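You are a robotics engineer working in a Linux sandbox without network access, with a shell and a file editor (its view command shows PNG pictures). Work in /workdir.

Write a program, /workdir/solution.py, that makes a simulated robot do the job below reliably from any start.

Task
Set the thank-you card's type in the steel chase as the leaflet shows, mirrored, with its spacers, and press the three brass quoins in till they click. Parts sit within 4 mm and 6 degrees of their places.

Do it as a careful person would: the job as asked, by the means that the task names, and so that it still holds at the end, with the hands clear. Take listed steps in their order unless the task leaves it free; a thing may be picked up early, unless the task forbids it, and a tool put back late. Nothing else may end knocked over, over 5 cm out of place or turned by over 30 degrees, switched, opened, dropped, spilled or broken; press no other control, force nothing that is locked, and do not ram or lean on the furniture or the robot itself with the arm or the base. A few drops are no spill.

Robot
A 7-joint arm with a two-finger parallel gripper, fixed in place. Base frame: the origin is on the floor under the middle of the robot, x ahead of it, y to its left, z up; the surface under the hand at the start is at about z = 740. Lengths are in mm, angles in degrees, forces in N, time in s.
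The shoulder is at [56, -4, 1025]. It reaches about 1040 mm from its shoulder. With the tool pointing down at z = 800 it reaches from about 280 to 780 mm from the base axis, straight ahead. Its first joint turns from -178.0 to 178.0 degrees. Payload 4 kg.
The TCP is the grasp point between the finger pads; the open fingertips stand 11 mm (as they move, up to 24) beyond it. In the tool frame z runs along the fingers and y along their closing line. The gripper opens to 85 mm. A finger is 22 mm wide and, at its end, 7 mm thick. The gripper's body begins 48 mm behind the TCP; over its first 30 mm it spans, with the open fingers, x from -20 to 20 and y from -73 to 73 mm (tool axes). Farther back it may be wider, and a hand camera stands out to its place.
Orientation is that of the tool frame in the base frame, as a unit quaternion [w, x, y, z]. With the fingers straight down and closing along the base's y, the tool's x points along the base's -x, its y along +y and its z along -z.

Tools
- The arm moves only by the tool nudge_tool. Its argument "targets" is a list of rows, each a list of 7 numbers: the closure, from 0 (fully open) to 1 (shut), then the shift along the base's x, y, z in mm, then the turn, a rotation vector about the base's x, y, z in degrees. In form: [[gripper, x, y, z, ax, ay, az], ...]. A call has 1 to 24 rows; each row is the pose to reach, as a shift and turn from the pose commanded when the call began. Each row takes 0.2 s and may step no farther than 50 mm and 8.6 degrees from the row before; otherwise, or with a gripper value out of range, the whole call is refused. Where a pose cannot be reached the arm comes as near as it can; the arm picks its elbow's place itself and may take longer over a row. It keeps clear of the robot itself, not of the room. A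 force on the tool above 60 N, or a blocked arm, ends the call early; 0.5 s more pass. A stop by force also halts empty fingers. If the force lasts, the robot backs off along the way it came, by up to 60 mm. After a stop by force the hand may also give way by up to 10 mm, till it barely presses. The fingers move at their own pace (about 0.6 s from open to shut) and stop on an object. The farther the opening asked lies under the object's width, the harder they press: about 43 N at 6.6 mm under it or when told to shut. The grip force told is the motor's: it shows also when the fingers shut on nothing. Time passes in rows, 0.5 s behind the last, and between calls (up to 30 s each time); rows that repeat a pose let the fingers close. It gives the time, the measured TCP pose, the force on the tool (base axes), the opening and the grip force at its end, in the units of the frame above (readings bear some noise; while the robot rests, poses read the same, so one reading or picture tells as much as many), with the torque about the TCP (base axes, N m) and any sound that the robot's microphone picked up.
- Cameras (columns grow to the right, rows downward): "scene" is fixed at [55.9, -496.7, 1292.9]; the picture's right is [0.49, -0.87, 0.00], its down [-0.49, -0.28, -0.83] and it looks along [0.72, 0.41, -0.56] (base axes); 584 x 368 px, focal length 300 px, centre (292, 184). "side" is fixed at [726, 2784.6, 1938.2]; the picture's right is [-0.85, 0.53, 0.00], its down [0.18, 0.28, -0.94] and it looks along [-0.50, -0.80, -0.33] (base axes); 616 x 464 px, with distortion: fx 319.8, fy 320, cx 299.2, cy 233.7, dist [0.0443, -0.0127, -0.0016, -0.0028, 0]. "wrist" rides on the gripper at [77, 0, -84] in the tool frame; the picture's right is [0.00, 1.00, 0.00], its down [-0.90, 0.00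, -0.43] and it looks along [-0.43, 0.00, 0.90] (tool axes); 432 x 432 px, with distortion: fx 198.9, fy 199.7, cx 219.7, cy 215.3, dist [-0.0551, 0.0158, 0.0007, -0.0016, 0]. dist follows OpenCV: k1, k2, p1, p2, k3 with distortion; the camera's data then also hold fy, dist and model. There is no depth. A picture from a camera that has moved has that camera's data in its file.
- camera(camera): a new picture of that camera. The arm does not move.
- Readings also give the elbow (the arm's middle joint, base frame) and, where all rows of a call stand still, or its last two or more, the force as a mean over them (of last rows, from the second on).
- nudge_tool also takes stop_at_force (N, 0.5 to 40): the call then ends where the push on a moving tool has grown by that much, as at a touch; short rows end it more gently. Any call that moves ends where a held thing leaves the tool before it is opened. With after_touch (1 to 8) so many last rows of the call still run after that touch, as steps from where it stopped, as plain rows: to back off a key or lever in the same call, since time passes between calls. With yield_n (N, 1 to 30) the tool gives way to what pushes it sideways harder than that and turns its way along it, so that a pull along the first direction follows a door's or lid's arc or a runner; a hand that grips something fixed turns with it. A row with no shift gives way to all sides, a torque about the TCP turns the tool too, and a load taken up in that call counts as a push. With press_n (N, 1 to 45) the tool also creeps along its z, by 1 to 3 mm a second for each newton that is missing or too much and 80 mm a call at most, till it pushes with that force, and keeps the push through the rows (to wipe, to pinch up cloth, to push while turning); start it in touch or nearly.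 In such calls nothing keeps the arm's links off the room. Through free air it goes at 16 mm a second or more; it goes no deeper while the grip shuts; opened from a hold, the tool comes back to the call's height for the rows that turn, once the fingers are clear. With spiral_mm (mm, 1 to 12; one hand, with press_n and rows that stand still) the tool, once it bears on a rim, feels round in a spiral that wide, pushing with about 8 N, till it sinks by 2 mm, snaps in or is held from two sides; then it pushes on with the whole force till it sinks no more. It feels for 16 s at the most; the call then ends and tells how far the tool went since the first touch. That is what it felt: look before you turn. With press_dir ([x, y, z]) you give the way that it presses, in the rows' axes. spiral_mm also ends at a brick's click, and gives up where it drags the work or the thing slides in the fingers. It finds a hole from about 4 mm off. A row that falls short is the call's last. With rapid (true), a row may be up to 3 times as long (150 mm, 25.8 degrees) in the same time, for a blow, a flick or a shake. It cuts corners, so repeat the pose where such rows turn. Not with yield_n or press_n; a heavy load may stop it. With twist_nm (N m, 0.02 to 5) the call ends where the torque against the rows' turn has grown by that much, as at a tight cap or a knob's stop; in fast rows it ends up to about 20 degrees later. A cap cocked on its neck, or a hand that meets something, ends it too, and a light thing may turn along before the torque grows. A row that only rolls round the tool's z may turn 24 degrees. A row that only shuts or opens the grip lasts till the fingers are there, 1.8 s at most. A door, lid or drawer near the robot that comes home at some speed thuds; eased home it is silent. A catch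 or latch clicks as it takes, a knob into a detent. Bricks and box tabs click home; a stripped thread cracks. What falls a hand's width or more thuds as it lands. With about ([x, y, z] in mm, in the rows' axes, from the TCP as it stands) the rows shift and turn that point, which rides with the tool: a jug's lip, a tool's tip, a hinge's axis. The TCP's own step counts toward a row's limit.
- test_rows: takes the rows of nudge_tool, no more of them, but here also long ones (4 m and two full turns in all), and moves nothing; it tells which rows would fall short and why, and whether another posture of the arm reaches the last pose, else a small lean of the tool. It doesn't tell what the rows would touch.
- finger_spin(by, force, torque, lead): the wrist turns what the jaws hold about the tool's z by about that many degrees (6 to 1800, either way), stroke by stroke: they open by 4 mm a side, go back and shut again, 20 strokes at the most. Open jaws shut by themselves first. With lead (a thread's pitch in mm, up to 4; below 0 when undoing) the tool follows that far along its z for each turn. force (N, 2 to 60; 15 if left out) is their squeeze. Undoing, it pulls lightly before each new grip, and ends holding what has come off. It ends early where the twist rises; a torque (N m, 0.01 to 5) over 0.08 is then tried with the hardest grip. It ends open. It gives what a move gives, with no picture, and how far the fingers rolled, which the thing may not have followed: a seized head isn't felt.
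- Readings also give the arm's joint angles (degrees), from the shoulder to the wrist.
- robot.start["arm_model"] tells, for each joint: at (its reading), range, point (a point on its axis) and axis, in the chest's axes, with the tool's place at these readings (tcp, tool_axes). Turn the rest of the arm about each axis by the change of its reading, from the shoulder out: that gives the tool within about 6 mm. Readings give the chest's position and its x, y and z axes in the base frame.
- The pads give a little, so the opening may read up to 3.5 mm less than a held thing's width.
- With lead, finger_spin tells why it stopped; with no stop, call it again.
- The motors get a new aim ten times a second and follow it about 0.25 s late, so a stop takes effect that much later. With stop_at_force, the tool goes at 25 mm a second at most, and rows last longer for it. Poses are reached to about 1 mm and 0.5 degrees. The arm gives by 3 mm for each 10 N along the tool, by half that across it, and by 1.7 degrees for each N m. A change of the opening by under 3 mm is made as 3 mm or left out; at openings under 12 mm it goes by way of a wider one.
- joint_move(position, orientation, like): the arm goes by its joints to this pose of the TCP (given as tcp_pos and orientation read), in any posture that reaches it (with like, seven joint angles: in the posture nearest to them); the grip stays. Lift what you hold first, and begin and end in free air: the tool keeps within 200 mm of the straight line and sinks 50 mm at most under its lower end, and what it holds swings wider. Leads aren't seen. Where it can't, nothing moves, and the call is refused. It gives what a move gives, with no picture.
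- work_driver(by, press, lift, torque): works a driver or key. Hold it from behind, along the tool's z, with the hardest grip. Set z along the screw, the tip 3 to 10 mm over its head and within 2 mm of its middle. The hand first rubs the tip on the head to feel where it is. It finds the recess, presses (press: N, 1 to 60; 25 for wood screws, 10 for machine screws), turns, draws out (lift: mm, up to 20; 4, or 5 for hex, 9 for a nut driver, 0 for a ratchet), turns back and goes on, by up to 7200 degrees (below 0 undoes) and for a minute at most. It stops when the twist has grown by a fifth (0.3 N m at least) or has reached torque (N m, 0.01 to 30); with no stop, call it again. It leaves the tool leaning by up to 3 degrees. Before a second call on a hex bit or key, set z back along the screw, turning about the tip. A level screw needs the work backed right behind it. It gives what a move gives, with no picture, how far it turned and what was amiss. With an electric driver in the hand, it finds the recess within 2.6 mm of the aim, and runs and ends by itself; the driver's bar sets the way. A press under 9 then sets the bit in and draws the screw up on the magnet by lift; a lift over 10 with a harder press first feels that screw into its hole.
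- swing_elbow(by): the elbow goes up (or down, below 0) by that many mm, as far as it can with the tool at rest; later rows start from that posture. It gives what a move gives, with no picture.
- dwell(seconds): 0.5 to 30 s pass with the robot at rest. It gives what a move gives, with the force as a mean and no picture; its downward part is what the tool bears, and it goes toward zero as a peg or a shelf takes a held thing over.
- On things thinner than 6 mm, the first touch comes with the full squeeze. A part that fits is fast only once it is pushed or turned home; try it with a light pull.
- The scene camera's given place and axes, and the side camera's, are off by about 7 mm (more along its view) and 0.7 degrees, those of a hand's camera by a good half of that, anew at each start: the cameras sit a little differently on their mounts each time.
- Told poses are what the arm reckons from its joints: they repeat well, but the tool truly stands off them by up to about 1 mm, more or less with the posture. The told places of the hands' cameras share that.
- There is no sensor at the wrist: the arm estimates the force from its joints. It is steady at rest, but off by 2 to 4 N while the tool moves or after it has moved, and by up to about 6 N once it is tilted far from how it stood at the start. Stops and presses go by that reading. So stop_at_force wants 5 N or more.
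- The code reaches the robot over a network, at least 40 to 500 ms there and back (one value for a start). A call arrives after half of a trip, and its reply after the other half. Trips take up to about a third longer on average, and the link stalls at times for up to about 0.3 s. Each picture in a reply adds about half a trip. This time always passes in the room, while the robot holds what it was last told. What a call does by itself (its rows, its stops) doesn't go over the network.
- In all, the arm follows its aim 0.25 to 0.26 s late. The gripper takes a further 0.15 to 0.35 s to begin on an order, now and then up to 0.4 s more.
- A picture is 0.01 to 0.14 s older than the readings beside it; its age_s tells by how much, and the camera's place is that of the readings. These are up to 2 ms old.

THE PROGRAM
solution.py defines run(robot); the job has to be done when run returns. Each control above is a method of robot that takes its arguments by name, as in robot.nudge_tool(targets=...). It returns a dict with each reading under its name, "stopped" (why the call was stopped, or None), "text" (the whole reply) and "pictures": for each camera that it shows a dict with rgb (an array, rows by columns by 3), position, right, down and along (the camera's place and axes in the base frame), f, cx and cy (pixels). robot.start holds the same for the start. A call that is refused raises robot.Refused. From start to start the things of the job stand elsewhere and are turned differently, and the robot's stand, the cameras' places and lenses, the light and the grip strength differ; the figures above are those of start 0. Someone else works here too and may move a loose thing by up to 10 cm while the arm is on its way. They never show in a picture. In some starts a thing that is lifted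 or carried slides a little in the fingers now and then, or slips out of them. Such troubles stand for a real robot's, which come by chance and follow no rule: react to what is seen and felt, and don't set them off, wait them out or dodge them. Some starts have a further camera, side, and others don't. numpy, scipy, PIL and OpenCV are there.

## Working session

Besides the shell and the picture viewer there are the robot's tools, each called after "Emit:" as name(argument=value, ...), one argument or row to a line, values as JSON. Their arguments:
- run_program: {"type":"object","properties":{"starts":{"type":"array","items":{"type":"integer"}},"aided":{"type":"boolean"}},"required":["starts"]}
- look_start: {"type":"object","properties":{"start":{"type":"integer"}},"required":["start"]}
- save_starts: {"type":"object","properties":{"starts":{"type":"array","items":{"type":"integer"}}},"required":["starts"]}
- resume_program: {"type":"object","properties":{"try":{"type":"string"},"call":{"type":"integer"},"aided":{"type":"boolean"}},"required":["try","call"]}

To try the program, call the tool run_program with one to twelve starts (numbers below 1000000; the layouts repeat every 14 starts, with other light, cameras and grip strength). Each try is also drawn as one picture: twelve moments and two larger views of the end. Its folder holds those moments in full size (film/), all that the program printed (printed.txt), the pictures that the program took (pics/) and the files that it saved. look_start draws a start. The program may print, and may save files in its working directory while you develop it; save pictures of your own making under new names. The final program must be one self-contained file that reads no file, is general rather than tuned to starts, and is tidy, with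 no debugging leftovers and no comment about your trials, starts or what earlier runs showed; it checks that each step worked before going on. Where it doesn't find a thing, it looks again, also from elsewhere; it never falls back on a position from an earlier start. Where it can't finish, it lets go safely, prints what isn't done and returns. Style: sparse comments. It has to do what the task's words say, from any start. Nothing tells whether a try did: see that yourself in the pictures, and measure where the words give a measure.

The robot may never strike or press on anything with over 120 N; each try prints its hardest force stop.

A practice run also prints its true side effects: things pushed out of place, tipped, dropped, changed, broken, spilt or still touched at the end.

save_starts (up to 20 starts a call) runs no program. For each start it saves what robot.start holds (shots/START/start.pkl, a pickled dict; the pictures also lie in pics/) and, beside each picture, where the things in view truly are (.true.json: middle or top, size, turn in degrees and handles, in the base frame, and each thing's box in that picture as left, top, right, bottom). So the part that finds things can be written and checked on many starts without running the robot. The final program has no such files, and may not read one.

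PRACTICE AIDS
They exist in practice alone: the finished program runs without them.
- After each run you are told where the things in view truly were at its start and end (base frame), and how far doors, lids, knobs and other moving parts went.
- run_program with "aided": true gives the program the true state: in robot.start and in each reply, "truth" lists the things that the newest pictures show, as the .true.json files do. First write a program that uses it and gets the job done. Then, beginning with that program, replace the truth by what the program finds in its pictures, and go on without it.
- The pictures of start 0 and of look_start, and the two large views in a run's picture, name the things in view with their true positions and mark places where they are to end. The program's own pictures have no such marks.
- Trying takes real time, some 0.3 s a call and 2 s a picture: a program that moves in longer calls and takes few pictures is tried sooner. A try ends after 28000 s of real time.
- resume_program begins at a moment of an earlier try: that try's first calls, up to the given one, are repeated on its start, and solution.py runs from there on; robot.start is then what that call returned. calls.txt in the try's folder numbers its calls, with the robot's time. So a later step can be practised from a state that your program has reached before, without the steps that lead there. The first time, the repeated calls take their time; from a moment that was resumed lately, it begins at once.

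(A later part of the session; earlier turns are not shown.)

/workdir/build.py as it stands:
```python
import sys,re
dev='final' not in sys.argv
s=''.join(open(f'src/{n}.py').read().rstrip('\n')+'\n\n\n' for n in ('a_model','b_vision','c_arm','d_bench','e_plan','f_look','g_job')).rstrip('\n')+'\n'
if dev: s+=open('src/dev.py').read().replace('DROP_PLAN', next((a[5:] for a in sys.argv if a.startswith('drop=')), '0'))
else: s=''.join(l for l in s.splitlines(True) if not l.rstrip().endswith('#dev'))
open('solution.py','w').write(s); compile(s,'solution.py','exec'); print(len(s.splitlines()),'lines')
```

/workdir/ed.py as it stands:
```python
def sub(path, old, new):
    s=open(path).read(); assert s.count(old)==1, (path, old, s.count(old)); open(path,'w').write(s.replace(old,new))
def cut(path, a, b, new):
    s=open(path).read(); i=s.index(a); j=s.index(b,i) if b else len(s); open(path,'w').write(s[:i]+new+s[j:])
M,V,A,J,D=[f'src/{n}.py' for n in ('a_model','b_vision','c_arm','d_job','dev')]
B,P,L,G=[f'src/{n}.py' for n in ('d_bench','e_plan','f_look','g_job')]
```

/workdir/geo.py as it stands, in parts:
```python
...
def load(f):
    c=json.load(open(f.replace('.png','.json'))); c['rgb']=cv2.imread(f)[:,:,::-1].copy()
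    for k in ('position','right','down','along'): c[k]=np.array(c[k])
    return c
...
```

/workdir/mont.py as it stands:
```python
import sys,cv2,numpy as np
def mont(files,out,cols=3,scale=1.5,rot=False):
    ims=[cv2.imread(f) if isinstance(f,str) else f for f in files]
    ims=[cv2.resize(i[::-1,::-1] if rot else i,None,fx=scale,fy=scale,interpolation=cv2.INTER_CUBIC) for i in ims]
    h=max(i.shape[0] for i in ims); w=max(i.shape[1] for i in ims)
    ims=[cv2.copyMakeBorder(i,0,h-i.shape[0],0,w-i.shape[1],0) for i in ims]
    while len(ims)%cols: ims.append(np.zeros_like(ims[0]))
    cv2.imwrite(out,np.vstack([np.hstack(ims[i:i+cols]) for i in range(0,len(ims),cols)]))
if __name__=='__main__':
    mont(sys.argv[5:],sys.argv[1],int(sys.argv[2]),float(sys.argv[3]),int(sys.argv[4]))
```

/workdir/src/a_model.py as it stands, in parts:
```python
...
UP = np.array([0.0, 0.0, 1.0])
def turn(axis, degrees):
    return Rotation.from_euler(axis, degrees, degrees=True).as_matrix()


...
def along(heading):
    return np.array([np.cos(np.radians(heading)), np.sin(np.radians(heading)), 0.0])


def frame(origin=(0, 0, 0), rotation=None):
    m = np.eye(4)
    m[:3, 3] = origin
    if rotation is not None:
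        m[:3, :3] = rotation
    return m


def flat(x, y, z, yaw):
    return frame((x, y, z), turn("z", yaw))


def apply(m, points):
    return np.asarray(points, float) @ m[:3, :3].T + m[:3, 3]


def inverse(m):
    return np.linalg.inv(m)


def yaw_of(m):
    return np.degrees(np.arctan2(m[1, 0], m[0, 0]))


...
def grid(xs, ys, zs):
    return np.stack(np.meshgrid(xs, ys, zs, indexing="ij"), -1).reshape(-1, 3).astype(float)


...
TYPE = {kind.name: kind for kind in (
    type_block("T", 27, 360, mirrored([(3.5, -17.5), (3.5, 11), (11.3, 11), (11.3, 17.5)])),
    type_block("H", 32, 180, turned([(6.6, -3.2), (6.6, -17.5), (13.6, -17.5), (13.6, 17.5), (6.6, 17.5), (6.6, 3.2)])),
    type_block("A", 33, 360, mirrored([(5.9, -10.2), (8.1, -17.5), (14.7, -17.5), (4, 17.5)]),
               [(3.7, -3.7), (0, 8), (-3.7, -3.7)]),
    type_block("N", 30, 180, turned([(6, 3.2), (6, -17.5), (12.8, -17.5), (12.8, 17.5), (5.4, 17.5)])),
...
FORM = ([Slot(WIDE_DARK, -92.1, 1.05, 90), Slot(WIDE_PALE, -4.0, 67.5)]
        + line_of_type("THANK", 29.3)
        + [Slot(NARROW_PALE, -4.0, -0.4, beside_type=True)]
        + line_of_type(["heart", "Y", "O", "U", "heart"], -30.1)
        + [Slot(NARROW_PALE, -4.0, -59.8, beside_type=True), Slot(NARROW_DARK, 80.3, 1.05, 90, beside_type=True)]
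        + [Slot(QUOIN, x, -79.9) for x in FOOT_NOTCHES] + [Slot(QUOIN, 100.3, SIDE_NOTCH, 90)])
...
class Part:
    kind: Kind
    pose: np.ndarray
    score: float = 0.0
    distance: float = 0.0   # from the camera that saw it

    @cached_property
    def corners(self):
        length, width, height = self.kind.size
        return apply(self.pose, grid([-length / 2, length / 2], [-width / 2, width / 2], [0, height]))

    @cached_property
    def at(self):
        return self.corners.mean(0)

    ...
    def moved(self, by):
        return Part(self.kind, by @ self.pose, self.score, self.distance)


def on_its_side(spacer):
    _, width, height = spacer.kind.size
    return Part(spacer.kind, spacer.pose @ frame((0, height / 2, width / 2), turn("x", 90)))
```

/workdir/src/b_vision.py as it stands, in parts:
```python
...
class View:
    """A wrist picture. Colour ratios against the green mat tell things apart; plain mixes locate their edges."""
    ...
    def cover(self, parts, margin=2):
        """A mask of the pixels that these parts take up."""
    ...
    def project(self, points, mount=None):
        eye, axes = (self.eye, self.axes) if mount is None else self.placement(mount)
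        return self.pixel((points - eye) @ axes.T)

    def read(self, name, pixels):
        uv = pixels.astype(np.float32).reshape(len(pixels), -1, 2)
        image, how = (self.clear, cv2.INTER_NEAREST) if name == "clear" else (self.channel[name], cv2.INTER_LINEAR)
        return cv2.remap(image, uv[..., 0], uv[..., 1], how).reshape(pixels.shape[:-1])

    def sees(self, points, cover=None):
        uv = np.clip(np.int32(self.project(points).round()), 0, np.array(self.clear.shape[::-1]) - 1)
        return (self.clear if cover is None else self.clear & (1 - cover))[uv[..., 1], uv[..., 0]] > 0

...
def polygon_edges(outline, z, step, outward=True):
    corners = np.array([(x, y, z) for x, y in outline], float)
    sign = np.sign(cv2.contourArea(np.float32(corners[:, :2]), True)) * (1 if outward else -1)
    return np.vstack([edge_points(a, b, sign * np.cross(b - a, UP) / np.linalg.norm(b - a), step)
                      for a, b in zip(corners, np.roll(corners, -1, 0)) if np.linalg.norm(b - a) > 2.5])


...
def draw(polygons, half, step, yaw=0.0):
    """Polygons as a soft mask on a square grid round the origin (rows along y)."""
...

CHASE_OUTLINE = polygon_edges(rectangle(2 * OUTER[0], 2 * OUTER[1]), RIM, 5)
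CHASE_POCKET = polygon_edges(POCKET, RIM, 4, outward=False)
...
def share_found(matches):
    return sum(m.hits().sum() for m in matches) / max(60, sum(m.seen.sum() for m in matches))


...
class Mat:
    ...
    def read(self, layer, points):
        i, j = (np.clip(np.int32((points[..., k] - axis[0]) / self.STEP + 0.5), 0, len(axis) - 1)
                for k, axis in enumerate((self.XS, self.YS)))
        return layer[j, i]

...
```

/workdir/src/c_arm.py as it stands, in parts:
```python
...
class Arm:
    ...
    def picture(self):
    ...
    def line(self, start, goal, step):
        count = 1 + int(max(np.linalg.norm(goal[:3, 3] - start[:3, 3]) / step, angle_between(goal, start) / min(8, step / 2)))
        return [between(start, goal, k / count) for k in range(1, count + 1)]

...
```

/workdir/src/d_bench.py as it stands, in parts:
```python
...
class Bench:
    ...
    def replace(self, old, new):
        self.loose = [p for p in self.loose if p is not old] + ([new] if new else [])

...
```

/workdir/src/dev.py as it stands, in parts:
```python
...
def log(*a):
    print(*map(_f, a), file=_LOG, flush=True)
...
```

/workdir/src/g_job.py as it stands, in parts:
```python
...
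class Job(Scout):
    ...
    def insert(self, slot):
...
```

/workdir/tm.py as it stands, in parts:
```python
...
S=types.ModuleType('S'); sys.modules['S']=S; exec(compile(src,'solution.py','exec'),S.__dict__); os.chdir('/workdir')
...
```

View /workdir/runs/019_start17/film.png

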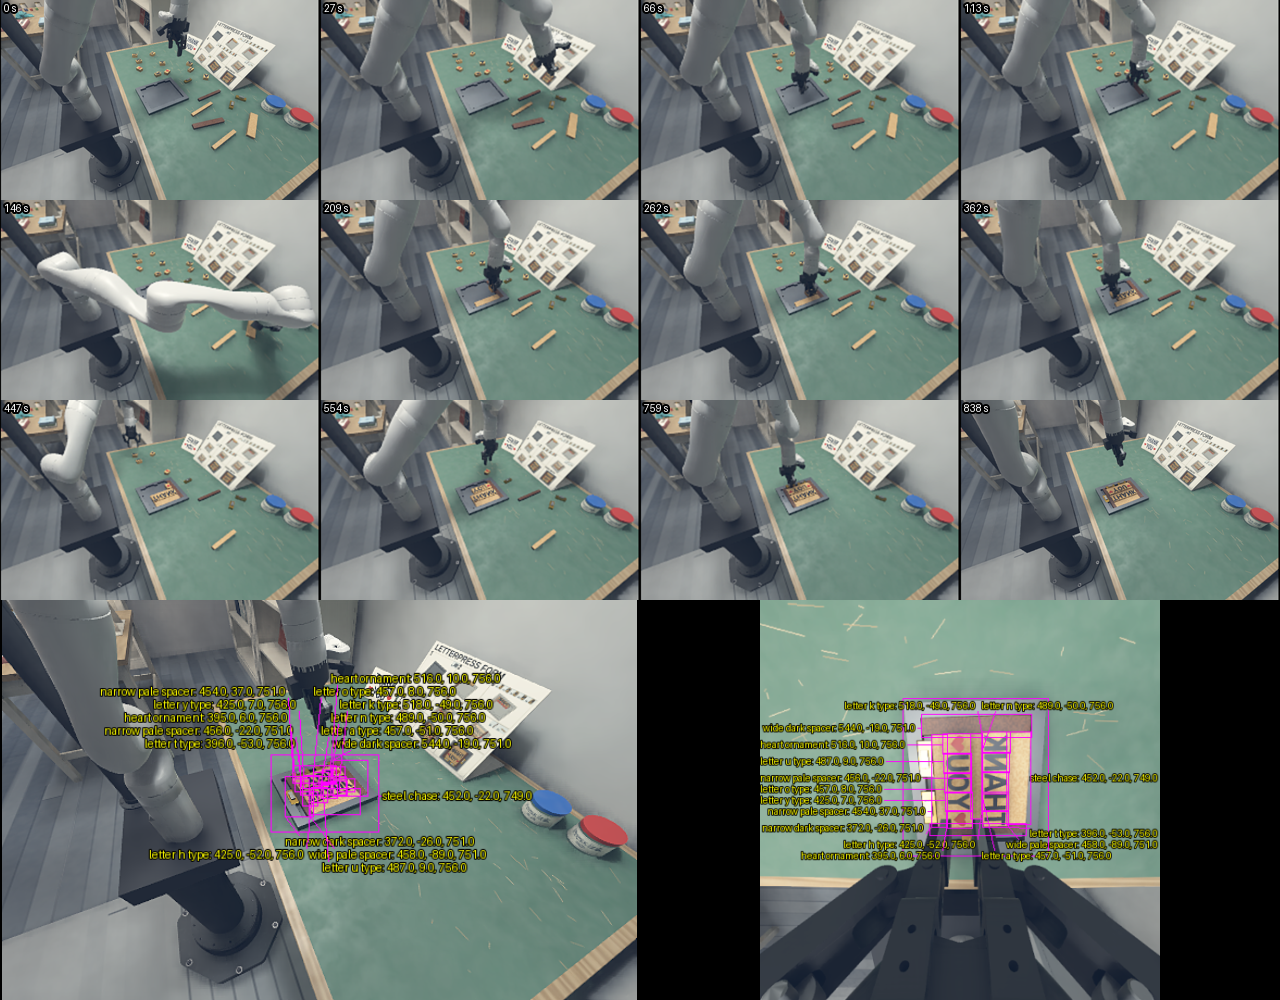

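```bash
cd /workdir && grep -B3 -A1 "fell short" runs/019_start15/dev.txt | cut -c1-260 | head -24; grep -n "camera" runs/019_start15/calls.txt | sed -n '22,32p' | cut -c1-60; grep "camera" runs/019_start23/calls.txt | awk '{print $1,$2,$3,$4,$5}' | awk '$2>700 || $3>700 || $4>700' | head -5; head -3 runs/019_start23/calls.txt | cut -c1-200
```

```text
   . pic [0.68 0.33 -0.28] [-0.04 0.01 -0.19]
examine [ 681. -110.] 16 ['narrow dark s(579,-281,5;0.99)', 'O(785,-35,53;0.98)'] spots [[681 -110] [695 -123] [712 -197] [861 -104] [726 -238] [704 -154]]
   . 520.1 13  [670.8 -245.3 851.6] err [-45.8 93.7 15.1] 51.92 F [-3.3 -0.2 -0.6] w 14.5 0 j [-60 90 -111 92 -88 -85 176] out of reach, approached as far as the arm can: row 6 (row 6: joint 7 at its end (1 is at the shoulder); short by 7.0 mm and 4.0 degrees)
SETBACK 520.1 the arm fell short
   . 521 1  [670.8 -245.3 851.6] err [-45.8 93.6 15.3] 51.95 F [-3.3 -0.1 -0.6] w 14.5 0 j [-60 90 -111 92 -88 -85 176] mean force: [-3.32, -0.14, -0.64]
--
   . pic [-0.12 -0.46 0.46] [-0.01 -0.08 0.12]
examine [918. 204.] 16 ['Y(779,79,154;0.98)'] spots [[906 123] [939 284] [900 284] [851 55] [878 54] [895 52] [918 204] [903 70] [958 342]]
   . 976.1 9  [796.1 279.4 814.7] err [-67.8 -60.5 29.5] 19.01 F [-3.1 -0.8 -0.7] w 14.5 0.2 j [65 80 90 84 97 -53 -176] out of reach, approached as far as the arm can: row 6 (row 6: joint 7 at its end (1 is at the shoulder); short by 22.0 mm and 6.0 degrees)
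SETBACK 976.1 the arm fell short
   . 977 1  [796.1 279.4 824.4] err [-68.2 -60.6 28.8] 19.01 F [-2.4 -1.2 -1] w 14.5 0 j [65 80 91 84 97 -54 -175] 
--
   . pic [-0.56 1.56 0.33] [-0.07 -0.02 0.03]
examine [ 863. -169.] 16 ['O(785,-36,53;0.98)'] spots [[884 -275] [863 -169] [686 -94] [847 0] [885 -216] [700 -147] [864 -29] [960 -299] [868 -69] [694 -114]]
   . 1023 14  [784.9 -48.8 814.7] err [-47.9 -24 20] 16.23 F [-0.8 0.2 -1.9] w 14.5 0 j [46 78 83 92 98 -40 -175] out of reach, approached as far as the arm can: row 11 (row 11: joint 7 at its end (1 is at the shoulder); short by 4.0 mm and 1.0 degrees)
SETBACK 1023 the arm fell short
   . 1023.9 1  [784.9 -48.8 824.4] err [-48.2 -24 19.5] 16.13 F [-2.5 0.3 -0.7] w 14.5 0 j [46 78 84 92 99 -41 -175] 
--
   . pic [0.05 0.17 0.54] [-0.14 0.03 0.23]
examine [853. -54.] 16 ['Y(779,79,154;0.99)', 'O(786,-36,53;0.97)'] spots [[686 -94] [851 55] [847 0] [885 -216] [878 54] [895 52] [864 -29] [921 97] [879 128] [912 118] [694 -114] [876 -178] [871 -156] [916 -235] [890 75] [1017 42] [905 67] [861 -79] [853 -54
   . 1099.2 9  [745.2 -148 814.7] err [5.1 36.8 28.7] 19.09 F [-2.9 0.3 1] w 14.5 0 j [-53 86 -93 82 -90 -56 175] out of reach, approached as far as the arm can: row 6 (row 6: joint 7 at its end (1 is at the shoulder); short by 12.0 mm and 6.0 degrees)
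SETBACK 1099.2 the arm fell short
   . 1100.1 1  [745.2 -148 824.4] err [4.8 36.6 28.5] 19.21 F [-3 -1.8 -1.6] w 14.5 0 j [-53 86 -96 81 -90 -58 175] 
--
74:74 153.1 s camera
78:78 159.2 s camera
83:83 167.7 s camera
85:85 175.5 s camera
87:87 183.5 s camera
89:89 187.3 s camera
91:91 194.9 s camera
93:93 200.7 s camera
95:95 206.5 s camera
97:97 211.7 s camera
99:99 218.8 s camera
3 10.1 s camera 
5 12.3 s camera 
7 14.6 s camera 
9 16.9 s camera 
11 19.3 s camera 
1 8.1 s joint_move
2 9.6 s nudge_tool
3 10.1 s camera
```

```bash
cd /workdir && awk '$4=="camera" && $2>700 && $2<720' runs/019_start23/calls.txt; f=$(awk '$4=="camera" && $2>700 && $2<720{print $1}' runs/019_start23/calls.txt | xargs -I{} printf "runs/019_start23/pics/%03d_wrist.png " {}); python3 mont.py /tmp/m.png 3 1 0 runs/019_start15/pics/083_wrist.png runs/019_start15/pics/085_wrist.png runs/019_start15/pics/087_wrist.png $f; awk '/^   \. 15[89]|^   \. 16[0-9]/' runs/019_start15/dev.txt | cut -c1-220
```

```text
422 705.1 s camera
425 711.4 s camera
427 714.5 s camera
429 718.7 s camera
   . 158.7 1  [588.4 -412.3 767.6] err [-0.4 0.3 -0.2] 0.33 F [-1.6 0.8 -1.2] w 34 32.7 j [-26 68 35 50 -34 71 50] mean force: [-1.51, 0.71, -0.78]
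   . 160.7 3  [588.3 -412.3 807.6] err [0 0.1 0.3] 0.19 F [-0.6 1.4 -1] w 34 32.7 j [-26 65 37 48 -35 76 50] 
   . 164.4 15  [687.2 -103.5 807.7] err [-0.6 0.5 0] 0.27 F [-0.6 -1.8 -1.7] w 27.1 0 j [11 63 51 61 -46 73 -56] stopped in row 15: the held thing left the tool; the commanded pose is now the measured one
   . 165.4 2  [686.6 -103 823.8] err [-0.3 0 -0.4] 0 F [-2 -0.4 -1] w 27.1 0 j [11 62 51 61 -45 75 -56] 
   . 167.1 4  [702.7 -5.7 875] err [-0.1 0.3 0.1] 0.25 F [-1.7 0.7 -2] w 14.5 0.1 j [27 67 62 46 -34 86 -87] 
   . 1580 1  [623.8 -250 879] err [-0.1 0.4 -0.3] 0.4 F [-1.7 0.4 0.2] w 14.5 0 j [-8 50 48 79 121 -68 -85] 
   . 1588.9 14  [644.9 -77.2 818.7] err [-0.4 -0.9 -0] 0.19 F [-1.2 1.3 0] w 14.5 0.1 j [31 53 26 97 53 34 -124] 
   . 1597 15  [584.2 -270.7 818.7] err [-0.6 0.2 0.5] 0.14 F [-2.6 -0.1 0.2] w 14.5 0 j [-12 73 72 98 70 -104 -46] 
   . 1602 5  [661 -238.1 875] err [-0.5 0.1 -0.2] 0.1 F [-2.4 0.3 -0.9] w 14.5 0.1 j [2 68 82 72 93 -93 -82] 
   . 1608.2 3  [764.5 -304.7 875] err [-0.7 0.5 -0.2] 0.23 F [-3.6 -0.5 -0.2] w 14.5 0.1 j [-18 75 77 26 90 -91 -111] 
   . 1619 14  [802.5 -134.3 814.7] err [-0.9 -0.2 -0.3] 0.3 F [-1.7 0.2 -0.4] w 14.5 0.1 j [12 66 13 59 47 48 -101] 
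   . 1627.8 15  [752.9 -309.8 814.7] err [-0.7 1.1 -0.4] 0.09 F [-3.4 0.2 -0.8] w 14.5 0 j [-15 84 78 60 55 -94 -77] 
   . 1634.1 6  [777.8 -186.5 875] err [-0.2 0.3 0.4] 0.28 F [-2.3 -0.2 0] w 14.5 0.1 j [-3 77 91 40 78 -97 -103] 
   . 1638.7 14  [773.8 -12.5 814.7] err [-44.9 -24.1 19.3] 15.16 F [-2.7 0.4 -2] w 14.5 0.1 j [50 86 93 94 91 -49 -175] out of reach, approached as far as the arm can: row 12 (row 12: joint 7 at its end (1 is at the shou
   . 1639.6 1  [773.8 -12.5 824.4] err [-44.6 -24.3 19.2] 15.16 F [-1.2 -1.3 -1.5] w 14.5 0.1 j [50 85 94 94 92 -50 -175] 
   . 1650.8 5  [595.2 -84.6 879] err [0 0.6 0.2] 0.6 F [-3.2 0.6 -1.2] w 14.5 0 j [-16 31 -9 104 10 27 -8] 
   . 1657.3 9  [608.3 16 818.7] err [-0.1 -0.1 -0.1] 0.37 F [0.4 -0.2 0.4] w 14.5 0.1 j [61 63 59 106 -7 20 -76] 
   . 1663.5 14  [576.7 -184.3 818.7] err [-0.4 0.1 -0.1] 0.4 F [-2.7 -0.9 0.5] w 14.5 0 j [-15 57 46 105 86 -82 -33] 
   . 1668.5 6  [634.6 -280.9 875] err [-0.5 -0.1 -0.3] 0.34 F [-3.7 -0.5 -1.4] w 14.5 0.1 j [-6 58 62 74 110 -78 -84] 
   . 1675.3 7  [778 -79.1 875] err [-0.9 -0.1 -0.4] 0.39 F [-2.6 0.5 -0.6] w 14.5 0.1 j [5 65 58 50 110 -81 -98] 
   . 1684.5 14  [748.6 92.5 814.7] err [-0 0.5 -0] 0.28 F [-1.5 -0.9 0.4] w 14.5 0.1 j [36 60 19 76 48 41 -110] 
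   . 1693.3 14  [746 -110.3 814.7] err [-0.3 0.5 0.2] 0.1 F [-4.5 1 -1.1] w 14.5 0.1 j [2 75 67 76 67 -94 -62] 
   . 1698.7 5  [785.7 -151.6 875] err [-0.5 -0.4 -0] 0.15 F [-1.8 -0.2 -1.1] w 14.5 0 j [-1 73 77 41 91 -91 -102] [ WARN:0@0.006] global loadsave.cpp:275 findDecoder imread_('runs/019_start15/pics/083_wrist.png'): can't open/read file: check file path/integrity
[ WARN:0@0.006] global loadsave.cpp:275 findDecoder imread_('runs/019_start15/pics/085_wrist.png'): can't open/read file: check file path/integrity
[ WARN:0@0.006] global loadsave.cpp:275 findDecoder imread_('runs/019_start15/pics/087_wrist.png'): can't open/read file: check file path/integrity
[ WARN:0@0.006] global loadsave.cpp:275 findDecoder imread_('runs/019_start23/pics/422_wrist.png'): can't open/read file: check file path/integrity
[ WARN:0@0.006] global loadsave.cpp:275 findDecoder imread_('runs/019_start23/pics/425_wrist.png'): can't open/read file: check file path/integrity
[ WARN:0@0.006] global loadsave.cpp:275 findDecoder imread_('runs/019_start23/pics/427_wrist.png'): can't open/read file: check file path/integrity
[ WARN:0@0.006] global loadsave.cpp:275 findDecoder imread_('runs/019_start23/pics/429_wrist.png'): can't open/read file: check file path/integrity
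Traceback (most recent call last):
  File "/workdir/mont.py", line 10, in <module>
    mont(sys.argv[5:],sys.argv[1],int(sys.argv[2]),float(sys.argv[3]),int(sys.argv[4]))
    ~~~~^^^^^^^^^^^^^^^^^^^^^^^^^^^^^^^^^^^^^^^^^^^^^^^^^^^^^^^^^^^^^^^^^^^^^^^^^^^^^^^
  File "/workdir/mont.py", line 4, in mont
    ims=[cv2.resize(i[::-1,::-1] if rot else i,None,fx=scale,fy=scale,interpolation=cv2.INTER_CUBIC) for i in ims]
         ~~~~~~~~~~^^^^^^^^^^^^^^^^^^^^^^^^^^^^^^^^^^^^^^^^^^^^^^^^^^^^^^^^^^^^^^^^^^^^^^^^^^^^^^^^^
cv2.error: OpenCV(4.12.0) /io/opencv/modules/imgproc/src/resize.cpp:4208: error: (-215:Assertion failed) !ssize.empty() in function 'resize'
```

View /tmp/m.png

```text
The path /tmp/m.png does not exist. Please provide a valid path.
```

```bash
cd /workdir && ls runs/019_start15/pics | grep png | sed -n '20,34p' | tr '\n' ' '; ls runs/019_start15/pics | wc -l; echo; ls runs/019_start23/pics | grep png | awk -F_ '$1>405 && $1<445' | tr '\n' ' '; ls runs/019_start23/pics | wc -l; ls runs/019_start17/pics | wc -l; df -h /workdir | tail -1; for s in 16 17 19 20 23; do echo $s; awk '/^   \. [0-9]/{ if (match($0,/j \[[^]]*\]/)) { split(substr($0,RSTART+3,RLENGTH-4),a," "); j3=a[3]<0?-a[3]:a[3]; j7=a[7]<0?-a[7]:a[7]; if(j3>m3)m3=j3; if(j7>m7)m7=j7; if(a[2]>m2)m2=a[2]; if(m6==""||a[6]<m6)m6=a[6] } } END{print "j2",m2,"j3",m3,"j7",m7,"j6min",m6}' runs/019_start$s/dev.txt; grep -c "^elbow" runs/019_start$s/dev.txt; done
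```

```text
049_wrist.png 054_wrist.png 058_wrist.png 070_wrist.png 077_wrist.png 092_wrist.png 097_wrist.png 1000_wrist.png 1003_wrist.png 1005_wrist.png 1007_wrist.png 1009_wrist.png 1011_wrist.png 1013_wrist.png 1015_wrist.png 1202

407_wrist.png 416_wrist.png 428_wrist.png 430_wrist.png 434_wrist.png 439_wrist.png 382
204
/dev/vda        252G  2.5G   79G   4% /
16
j2 83 j3 65 j7 140 j6min 3
8
17
j2 88 j3 77 j7 132 j6min 2
4
19
j2 78 j3 59 j7 117 j6min 14
6
20
j2 88 j3 58 j7 119 j6min -21
4
23
j2 81 j3 81 j7 138 j6min 0
22
```

```bash
cd /workdir && grep -c camera runs/019_start17/calls.txt; python3 -c "
import json;print({k:v for k,v in json.load(open('runs/019_start15/pics/077_wrist.json')).items() if k not in ('right','down','along','dist')})"; ls runs/019_start15/pics | grep png | sort -n | sed -n '14,40p' | tr '\n' ' '; echo; grep camera runs/019_start15/calls.txt | awk '{printf "%s ",$1}' | cut -c1-200; echo;  ls runs/019_start17/pics | grep png | sort -n | sed -n '14,40p' | tr '\n' ' '; echo; grep camera runs/019_start17/calls.txt | awk '{printf "%s ",$1}' | cut -c1-200
```

```text
99
{'position': [821.4, -346.2, 936.8], 'f': 198.9, 'cx': 219.7, 'cy': 215.3, 'fy': 199.7, 'model': 'radial', 'age_s': 0.045}
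029_wrist.png 031_wrist.png 034_wrist.png 036_wrist.png 039_wrist.png 041_wrist.png 049_wrist.png 054_wrist.png 058_wrist.png 070_wrist.png 077_wrist.png 092_wrist.png 097_wrist.png 103_wrist.png 105_wrist.png 108_wrist.png 110_wrist.png 113_wrist.png 115_wrist.png 118_wrist.png 120_wrist.png 123_wrist.png 125_wrist.png 128_wrist.png 130_wrist.png 133_wrist.png 135_wrist.png 
3 5 7 9 11 13 15 17 19 21 23 25 27 29 31 33 39 43 46 56 62 74 78 83 85 87 89 91 93 95 97 99 101 103 105 107 109 111 113 115 117 119 121 123 125 127 129 131 133 135 137 139 141 143 145 147 149 151 153 

029_wrist.png 032_wrist.png 035_wrist.png 037_wrist.png 040_wrist.png 042_wrist.png 051_wrist.png 056_wrist.png 060_wrist.png 072_wrist.png 079_wrist.png 094_wrist.png 099_wrist.png 102_wrist.png 111_wrist.png 114_wrist.png 118_wrist.png 122_wrist.png 130_wrist.png 133_wrist.png 145_wrist.png 150_wrist.png 153_wrist.png 162_wrist.png 164_wrist.png 177_wrist.png 181_wrist.png 
3 5 7 9 11 13 15 17 19 21 23 25 27 29 31 33 39 43 46 56 62 74 78 81 89 91 95 98 106 108 119 123 126 134 136 147 151 154 162 164 168 171 179 181 185 188 196 198 202 205 213 225 227 231 234 242 244 256 
```

```bash
cd /workdir && cat > pics.py <<'EOF'
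import sys,glob,os
def pics(run,t0=0,t1=1e9):
    ts=[float(l.split()[1]) for l in open(f'{run}/calls.txt') if l.split()[3]=='camera']
    fs=sorted((f for f in glob.glob(f'{run}/pics/*_wrist.png') if not os.path.basename(f).startswith('000_')),key=lambda f:int(os.path.basename(f).split('_')[0]))
    ts=ts[-len(fs):] if len(fs)<len(ts) and len(fs)<600 else ts
    return [f for t,f in zip(ts,fs) if t0<=t<=t1]
if __name__=="__main__": print(*pics(sys.argv[1],float(sys.argv[2]),float(sys.argv[3])))
EOF
python3 mont.py /tmp/m.png 3 1 0 $(python3 pics.py runs/019_start15 166 185) $(python3 pics.py runs/019_start23 710 720)
```

```text
(no output)
```

View /tmp/m.png

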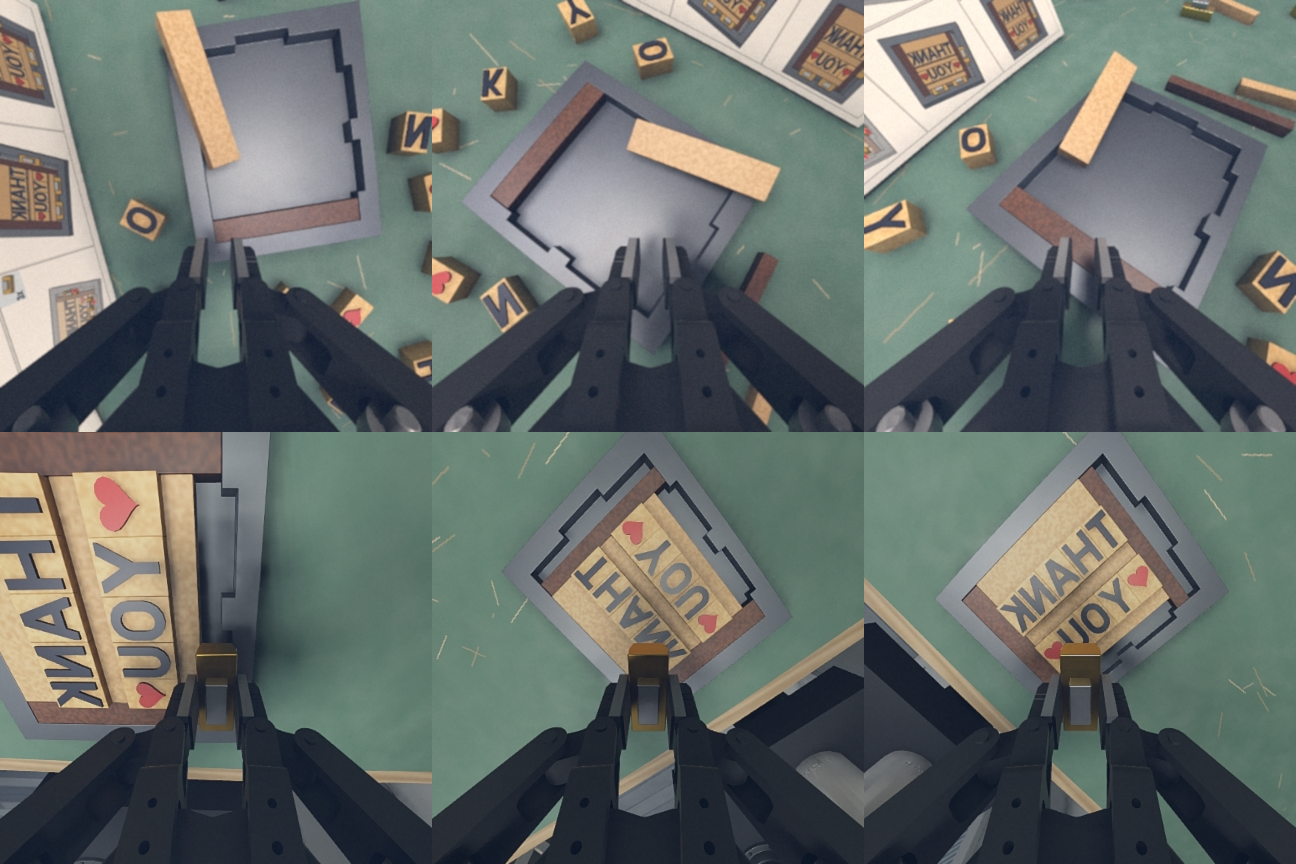

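```bash
cd /workdir && grep -n "^SETBACK\|^examine\|^===== quoin\|^laid" runs/019_start16/dev.txt | cut -c1-200 | sed -n '1,30p'; cat > /tmp/fg.py <<'EOF'
import sys; sys.path.insert(0,'/workdir')
from tm import *
import cv2
from pics import pics
fs=pics('runs/019_start15',166,177)+pics('runs/019_start16',700,712)[:1]+pics('runs/019_start16',718,726)[:1]+pics('runs/019_start16',110,118)[:1]
rows=[]
for f in fs:
    c=geo.load(f); v=S.View(c,14,np.zeros(6))
    m=np.dstack([v.channel['warm']>0.07, v.channel['red']>0.055, v.clear==0]).astype(np.uint8)*200
    rows.append(np.vstack([c['rgb'][:300],m[:300]])[:,:,::-1])
cv2.imwrite('/tmp/m.png',np.hstack(rows[1:]))
EOF
python3 /tmp/fg.py
```

```text
55:SETBACK 110.6 the wide dark spacer slipped out
59:examine [ 769. -350.] 18 ['quoin(677,-288,4;0.95)', 'narrow dark s(718,-168,22;1.00)', 'quoin(718,-387,169;0.97)', 'wide dark spa(812,-352,115;0.85)'] spots [[936 -348]]
73:laid [615.95 -375.06 747.84] 0.22
183:laid [662.79 293.44 751.64] 0.08
228:laid [607.76 57.09 751.14] 0.11
499:laid [588.87 412.6 751.23] 0.14
633:===== quoin 685.6
649:SETBACK 700.8 the quoin slipped out
653:examine [690. -83.] 3 ['quoin(698,-39,148;0.96)'] spots [[870 1] [875 -61] [857 -122] [854 -161] [844 -114] [842 27]]
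667:SETBACK 718.2 the quoin slipped out
671:examine [ 627. -160.] 3 ['quoin(677,-288,4;0.96)', 'quoin(669,-136,157;0.95)'] spots 
704:===== quoin 755.4
741:===== quoin 789.8
755:laid [640.91 -335.06 747.93] 0.38
```

View /tmp/m.png

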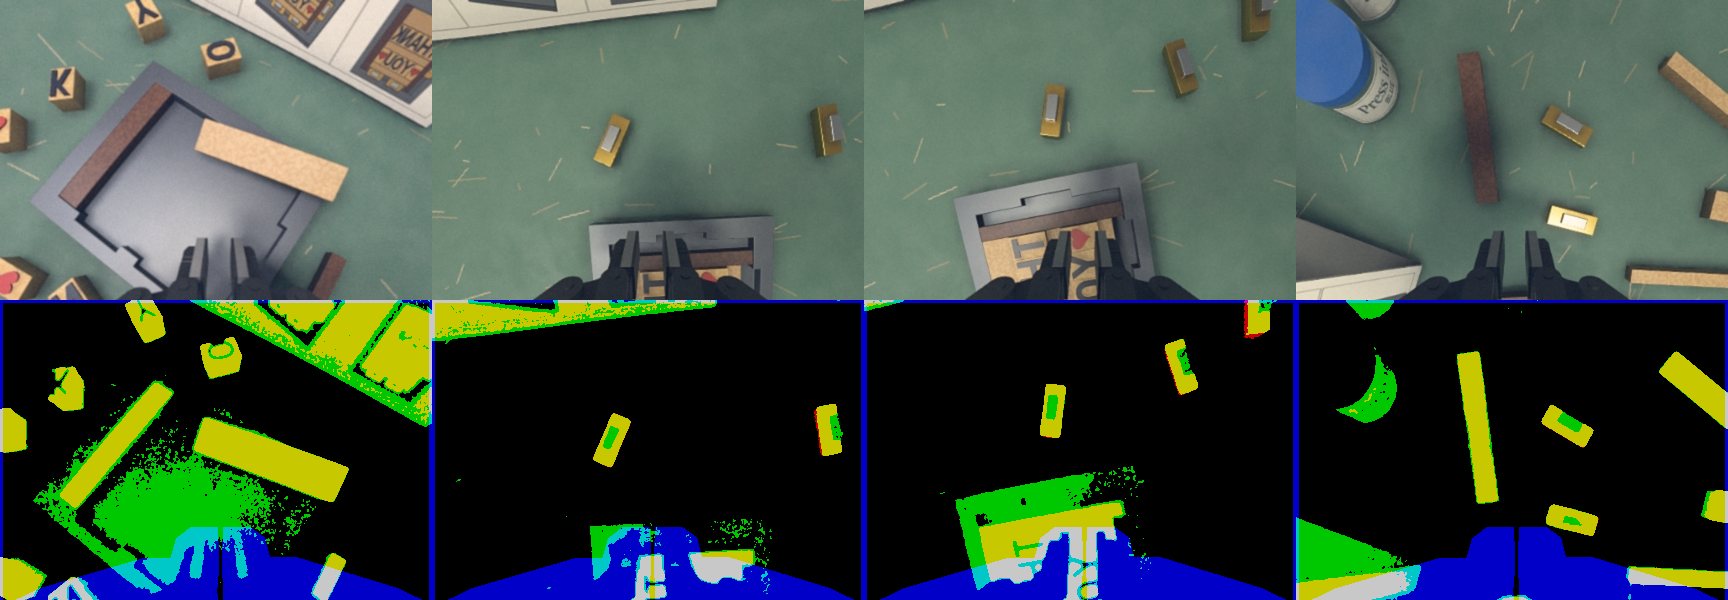

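```bash
cd /workdir && cat > /tmp/e9.py <<'EOF'
from ed import *
sub(V, "CHASE_OUTLINE = polygon_edges(", '''SIGHTINGS = np.array([along(a)[:2] for a in range(0, 360, 10)])


def silhouette(view, spot, known):
    """How far the blob at a spot reaches in each of the SIGHTINGS, and in which of them nothing hides its edge."""
    blocked = view.cover(known) | (1 - view.clear)
    mask = np.uint8(view.channel["warm"] > 0.07) & (1 - blocked)
    mask = cv2.morphologyEx(mask, cv2.MORPH_OPEN, np.ones((3, 3), np.uint8))
    _, labels = cv2.connectedComponents(cv2.dilate(mask, np.ones((3, 3), np.uint8)))
    near = cv2.circle(np.zeros_like(mask), np.int32(view.project(spot)).tolist(), 28, 1, -1) & mask
    if near.sum() < 80:
        return None
    pixels = np.argwhere((labels == np.bincount(labels[near > 0]).argmax()) & (mask > 0))[:, ::-1]
    reach = pixels @ SIGHTINGS.T
    u, v = pixels[reach.argmax(0)].T
    return view, pixels, reach.max(0), cv2.dilate(blocked, np.ones((7, 7), np.uint8))[v, u] == 0


def mark_contrast(view, kind, pose):
    """How much the glyph or knob stands out from its face, or None where that face is turned away."""
    length, width, height = kind.size
    to_eye = apply(inverse(pose), view.eye) - height * UP
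    points = grid(np.arange(2 - length / 2, length / 2 - 1.5), np.arange(2 - width / 2, width / 2 - 1.5), [height])
    if to_eye[2] < 0.25 * np.linalg.norm(to_eye) or view.sees(apply(pose, points)).mean() < 0.8:
        return None
    on_mark = draw(kind.marks, 40, 1.0)[np.int32(points[:, 1] + 40.5), np.int32(points[:, 0] + 40.5)] > 0.9
    yellow = view.read("yellow", view.project(apply(pose, points)))
    return 1 - yellow[on_mark].mean() / max(0.03, np.percentile(yellow[~on_mark], 75))


def locate(views, spot, kinds, known):
    """A part in any attitude: the box whose corners reach as far as its silhouettes do."""
    shapes = [shape for view in views if (shape := silhouette(view, spot, known))]
    if len(shapes) < 2:
        return None
    middle = least_squares(lambda p: np.concatenate([v.project(p) - px.mean(0) for v, px, _, _ in shapes]), spot).x
    fits = []
    for kind, attitude, yaw in product(kinds, (np.eye(3), turn("x", 90), turn("y", 90)), range(0, 180, 45)):
        centred = frame(-kind.size[2] / 2 * UP)
        corners = Part(kind, centred).corners

        def pose_of(v):
            return frame(v[:3], Rotation.from_rotvec(v[3:], degrees=True).as_matrix() @ turn("z", yaw) @ attitude)

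        def errors(v):
            points = apply(pose_of(v), corners)
            beyond = [((view.project(points) @ SIGHTINGS.T).max(0) - reach, free) for view, _, reach, free in shapes]
            return np.concatenate([np.where(free, e, np.minimum(e, e / 20)) for e, free in beyond])

        if kind.family != "spacer" or attitude[2, 0] == 0:
            result = least_squares(errors, [*middle, 0, 0, 0], loss="soft_l1", diff_step=None, max_nfev=30, x_scale=1)
            fits.append((np.abs(result.fun).mean(), kind, pose_of(result.x) @ centred))
    misfit, kind, pose = min(fits, key=lambda f: f[0])
    log("   locate", len(shapes), kind.name, misfit, sorted(round(f[0], 2) for f in fits)[:8])  #dev
    if misfit > 1.8:
        return None
    middle = frame(kind.size[2] / 2 * UP)
    poses = [pose @ middle @ frame(rotation=turn("x", a) @ turn("z", b)) @ inverse(middle) for a in (0, 180) for b in (0, 180)]

    def credit(pose):
        contrasts = [c for view in views if kind.marks and (c := mark_contrast(view, kind, pose)) is not None]
        log("   contrast", pose[:3, 2], contrasts or "")  #dev
        return max(contrasts, default=0.35) + 0.01 * pose[2, 2]

    return Part(kind, max(poses, key=credit), askew=True)


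CHASE_OUTLINE = polygon_edges(''')
sub(V, ", diff_step=None, max_nfev=30, x_scale=1)", ", max_nfev=30)")
sub(V, "max(60, sum(m.seen.sum() for m in matches))", "max(30, sum(m.seen.sum() for m in matches))")
sub(M, '''    distance: float = 0.0   # from the camera that saw it
''', '''    distance: float = 0.0   # from the camera that saw it
    askew: bool = False     # not known to stand upright on the mat or the chase's floor
''')
sub(M, "return Part(self.kind, by @ self.pose, self.score, self.distance)", "return Part(self.kind, by @ self.pose, self.score, self.distance, self.askew)")
sub(M, 'turn("x", 90)))\n', 'turn("x", 90)), askew=True)\n')
EOF
PYTHONPATH=. python3 /tmp/e9.py && python3 build.py && cat > tl.py <<'EOF'
from tm import *
from pics import pics
import time
mount=np.array([0.33,1.11,1.71,-0.11,-0.04,0.03]); chase=S.flat(623.46,-101.38,740.24,-90.06)
known=[S.Part(S.WIDE_DARK, chase@S.FORM[0].pose)]
vs=[S.View(geo.load(f),14,mount) for f in pics('runs/019_start15',166,185)]
t=time.time(); p=S.locate(vs,np.array([702,-144,755.]),[S.WIDE_PALE],known); print(time.time()-t, p.at, p.tilt, S.yaw_of(p.pose))
for name,xy in (("O",(785,-36)),("K",(643,91)),("N",(469,-83))):
    t=time.time(); p=S.locate(vs,np.array([*xy,755.]),[S.TYPE[name]],known); print(time.time()-t, p and (p.at, p.tilt, S.yaw_of(p.pose)))
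p=S.locate(vs,np.array([580,-281,755.]),[S.NARROW_DARK],known); print(p and (p.at, p.tilt, S.yaw_of(p.pose)))
EOF
python3 tl.py
```

```text
1886 lines
   locate 3 wide pale spacer 0.72 [0.72 0.72 0.72 0.72 0.72 0.72 0.72 3.46]
   contrast [0.35 -0.02 -0.94] 
   contrast [0.35 -0.02 -0.94] 
   contrast [-0.35 0.02 0.94] 
   contrast [-0.35 0.02 0.94] 
0.13206171989440918 [ 698.97186408 -155.15800786  766.96734801] 20.528912001835355 101.56687977928809
   locate 3 O 1 [1 1 1.5 1.5 1.56 1.57 2.01 2.01]
   contrast [0.12 -0.08 0.99] [1.61 1.51 1.64]
   contrast [0.12 -0.08 0.99] [1.49 1.52 1.58]
   contrast [-0.12 0.08 -0.99] 
   contrast [-0.12 0.08 -0.99] 
0.23064136505126953 (array([787.40537356, -35.57357823, 751.33962133]), np.float64(8.492727642096096), np.float64(55.38947058387495))
0.002133607864379883 None
   locate 2 N 1.12 [1.12 1.12 1.53 1.54 1.55 1.58 1.74 1.74]
   contrast [0.82 -0.26 -0.51] 
   contrast [0.82 -0.26 -0.51] 
   contrast [-0.82 0.26 0.51] 
   contrast [-0.82 0.26 0.51] 
0.19760608673095703 (array([473.5377563 , -83.23301455, 761.9254627 ]), np.float64(59.25178780515538), np.float64(95.28719436019594))
None
```

```bash
cd /workdir && cat > /tmp/e10.py <<'EOF'
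from ed import *
cut(V, "def locate(views,", "    middle = frame(kind.size[2] / 2 * UP)\n    poses", '''def fit_box(shapes, kind, start, level):
    """The misfit and the pose of a box whose corners reach as far as the silhouettes do, which blur widens a little."""
    centred = frame(-kind.size[2] / 2 * UP)
    corners = Part(kind, centred).corners

    def pose_of(v):
        z, ax, ay = (0, 0, 0) if level else v[4:]
        return frame(start[:3, 3] + [v[0], v[1], z], Rotation.from_rotvec([ax, ay, v[2]], degrees=True).as_matrix() @ start[:3, :3])

    def errors(v):
        points = apply(pose_of(v), corners)
        beyond = [((view.project(points) @ SIGHTINGS.T).max(0) + v[3] - reach, free) for view, _, reach, free in shapes]
        return np.concatenate([np.where(free, e, np.minimum(e, e / 20)) for e, free in beyond] + [[6 * (v[3] - 0.5)]])

    result = least_squares(errors, np.zeros(4 if level else 7), loss="soft_l1", max_nfev=25)
    return np.abs(result.fun).mean(), pose_of(result.x) @ centred, result.x[3]


def locate(views, spot, kinds, known, levels):
    """A part in any attitude. Lying flat on one of the levels is likelier than leaning on something."""
    shapes = [shape for view in views if (shape := silhouette(view, spot, known))]
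    if len(shapes) < 2:
        return None
    middle = least_squares(lambda p: np.concatenate([v.project(p) - px.mean(0) for v, px, _, _ in shapes]), spot).x
    fits = []
    for kind, attitude, yaw in product(kinds, (np.eye(3), turn("x", 90), turn("y", 90)), range(0, 180, 45)):
        height = np.abs(attitude[2]) @ kind.size
        for level in (*levels(middle), None) if height < 100 else ():
            start = frame(middle if level is None else [*middle[:2], level + height / 2], turn("z", yaw) @ attitude)
            misfit, pose, bloat = fit_box(shapes, kind, start, level is not None)
            fits.append((misfit if level else 0.1 + 1.2 * misfit, kind, pose, level, bloat))
    misfit, kind, pose, *_ = min(fits, key=lambda f: f[0])
    log("   locate", len(shapes), [f"{f[1].name[:6]} {f[0]:.2f} lv{f[3] and round(f[3])} t{Part(f[1], f[2]).tilt:.0f} b{f[4]:.1f};" for f in {(round(f[0], 2), f[3]): f for f in sorted(fits, key=lambda f: f[0])}.values()][:5])  #dev
    if misfit > 2:
        return None
''')
sub('tl.py', "import time\n", "import time\nlv=lambda p:(740.24,744.24,759.24)\n")
s=open('tl.py').read().replace(",known)",",known,lv)"); open('tl.py','w').write(s)
EOF
PYTHONPATH=. python3 /tmp/e10.py && python3 build.py && python3 tl.py | grep -v contrast
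```

```text
1895 lines
   locate 3 ['wide p 0.90 lvNone t159 b-0.5;', 'wide p 0.91 lvNone t20 b-0.5;', 'wide p 1.76 lv759 t0 b1.3;', 'wide p 2.77 lv744 t90 b4.2;', 'wide p 2.96 lv740 t90 b5.3;']
0.5937020778656006 [ 698.77790341 -154.75563286  767.51936152] 20.956995998828724 101.46675051604022
   locate 3 ['O 0.75 lv740 t0 b-1.1;', 'O 0.87 lvNone t3 b-1.1;', 'O 0.97 lv744 t0 b-1.4;', 'O 1.45 lvNone t114 b-1.3;', 'O 1.50 lvNone t109 b-1.3;']
0.6250917911529541 (array([787.14571459, -35.36190534, 751.24      ]), np.float64(0.0), np.float64(52.39623938454298))
0.002335786819458008 None
   locate 2 ['N 1.37 lvNone t120 b-1.5;', 'N 1.39 lvNone t60 b-1.4;', 'N 1.48 lvNone t121 b0.3;', 'N 1.94 lvNone t124 b-1.3;', 'N 2.13 lvNone t38 b-1.4;']
0.5461480617523193 (array([476.79748166, -82.48723443, 764.79436878]), np.float64(59.89862218887585), np.float64(103.71868985312067))
None
```

```bash
cd /workdir && python3 - <<'EOF'
from ed import *
sub(V,"[[6 * (v[3] - 0.5)]]","[[6 * (v[3] + 0.6)]]")
sub(V,"reach as far as the silhouettes do, which blur widens a little.","reach as far as the silhouettes do, which blur rounds off a little.")
EOF
python3 build.py; cat > ov.py <<'EOF'
import cv2, numpy as np
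def overlay(S, vs, p, out, half=90, k=3):
    ims=[]
    for v in vs:
        c=np.int32(v.project(p.at)); im=cv2.copyMakeBorder(v.picture['rgb'][:,:,::-1].copy(),200,200,200,200,0)
        im=cv2.resize(im[c[1]+200-half:c[1]+200+half,c[0]+200-half:c[0]+200+half],None,fx=k,fy=k,interpolation=cv2.INTER_CUBIC)
        px=np.int32((v.project(p.corners)-c+half+0.5)*k)
        for i in range(8):
            for b in (1,2,4):
                if i<i^b: cv2.line(im,px[i].tolist(),px[i^b].tolist(),(255,0,255) if (i&1 and b!=1) else (255,255,0),1)
        ims.append(im)
    if out: cv2.imwrite(out,np.hstack(ims))
    return np.hstack(ims)
EOF
cat >> tl.py <<'EOF'
from ov import overlay
overlay(S,vs,S.locate(vs,np.array([702,-144,755.]),[S.WIDE_PALE],known,lv),'/tmp/m.png')
EOF
python3 tl.py | grep -v contrast | head -4
```

```text
1895 lines
   locate 3 ['wide p 0.82 lvNone t21 b-0.6;', 'wide p 1.82 lv759 t0 b1.2;', 'wide p 2.83 lv744 t90 b4.2;', 'wide p 3.02 lv740 t90 b5.3;', 'wide p 3.31 lvNone t81 b4.7;']
0.3739044666290283 [ 698.71750667 -154.64229275  767.69986024] 21.073223396208785 101.43285105536712
   locate 3 ['O 0.69 lv740 t0 b-1.1;', 'O 0.80 lvNone t3 b-1.1;', 'O 0.90 lv744 t0 b-1.4;', 'O 1.38 lvNone t114 b-1.3;', 'O 1.43 lvNone t109 b-1.3;']
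0.5892589092254639 (array([787.14577903, -35.36094807, 751.24      ]), np.float64(0.0), np.float64(52.395568635075556))
```

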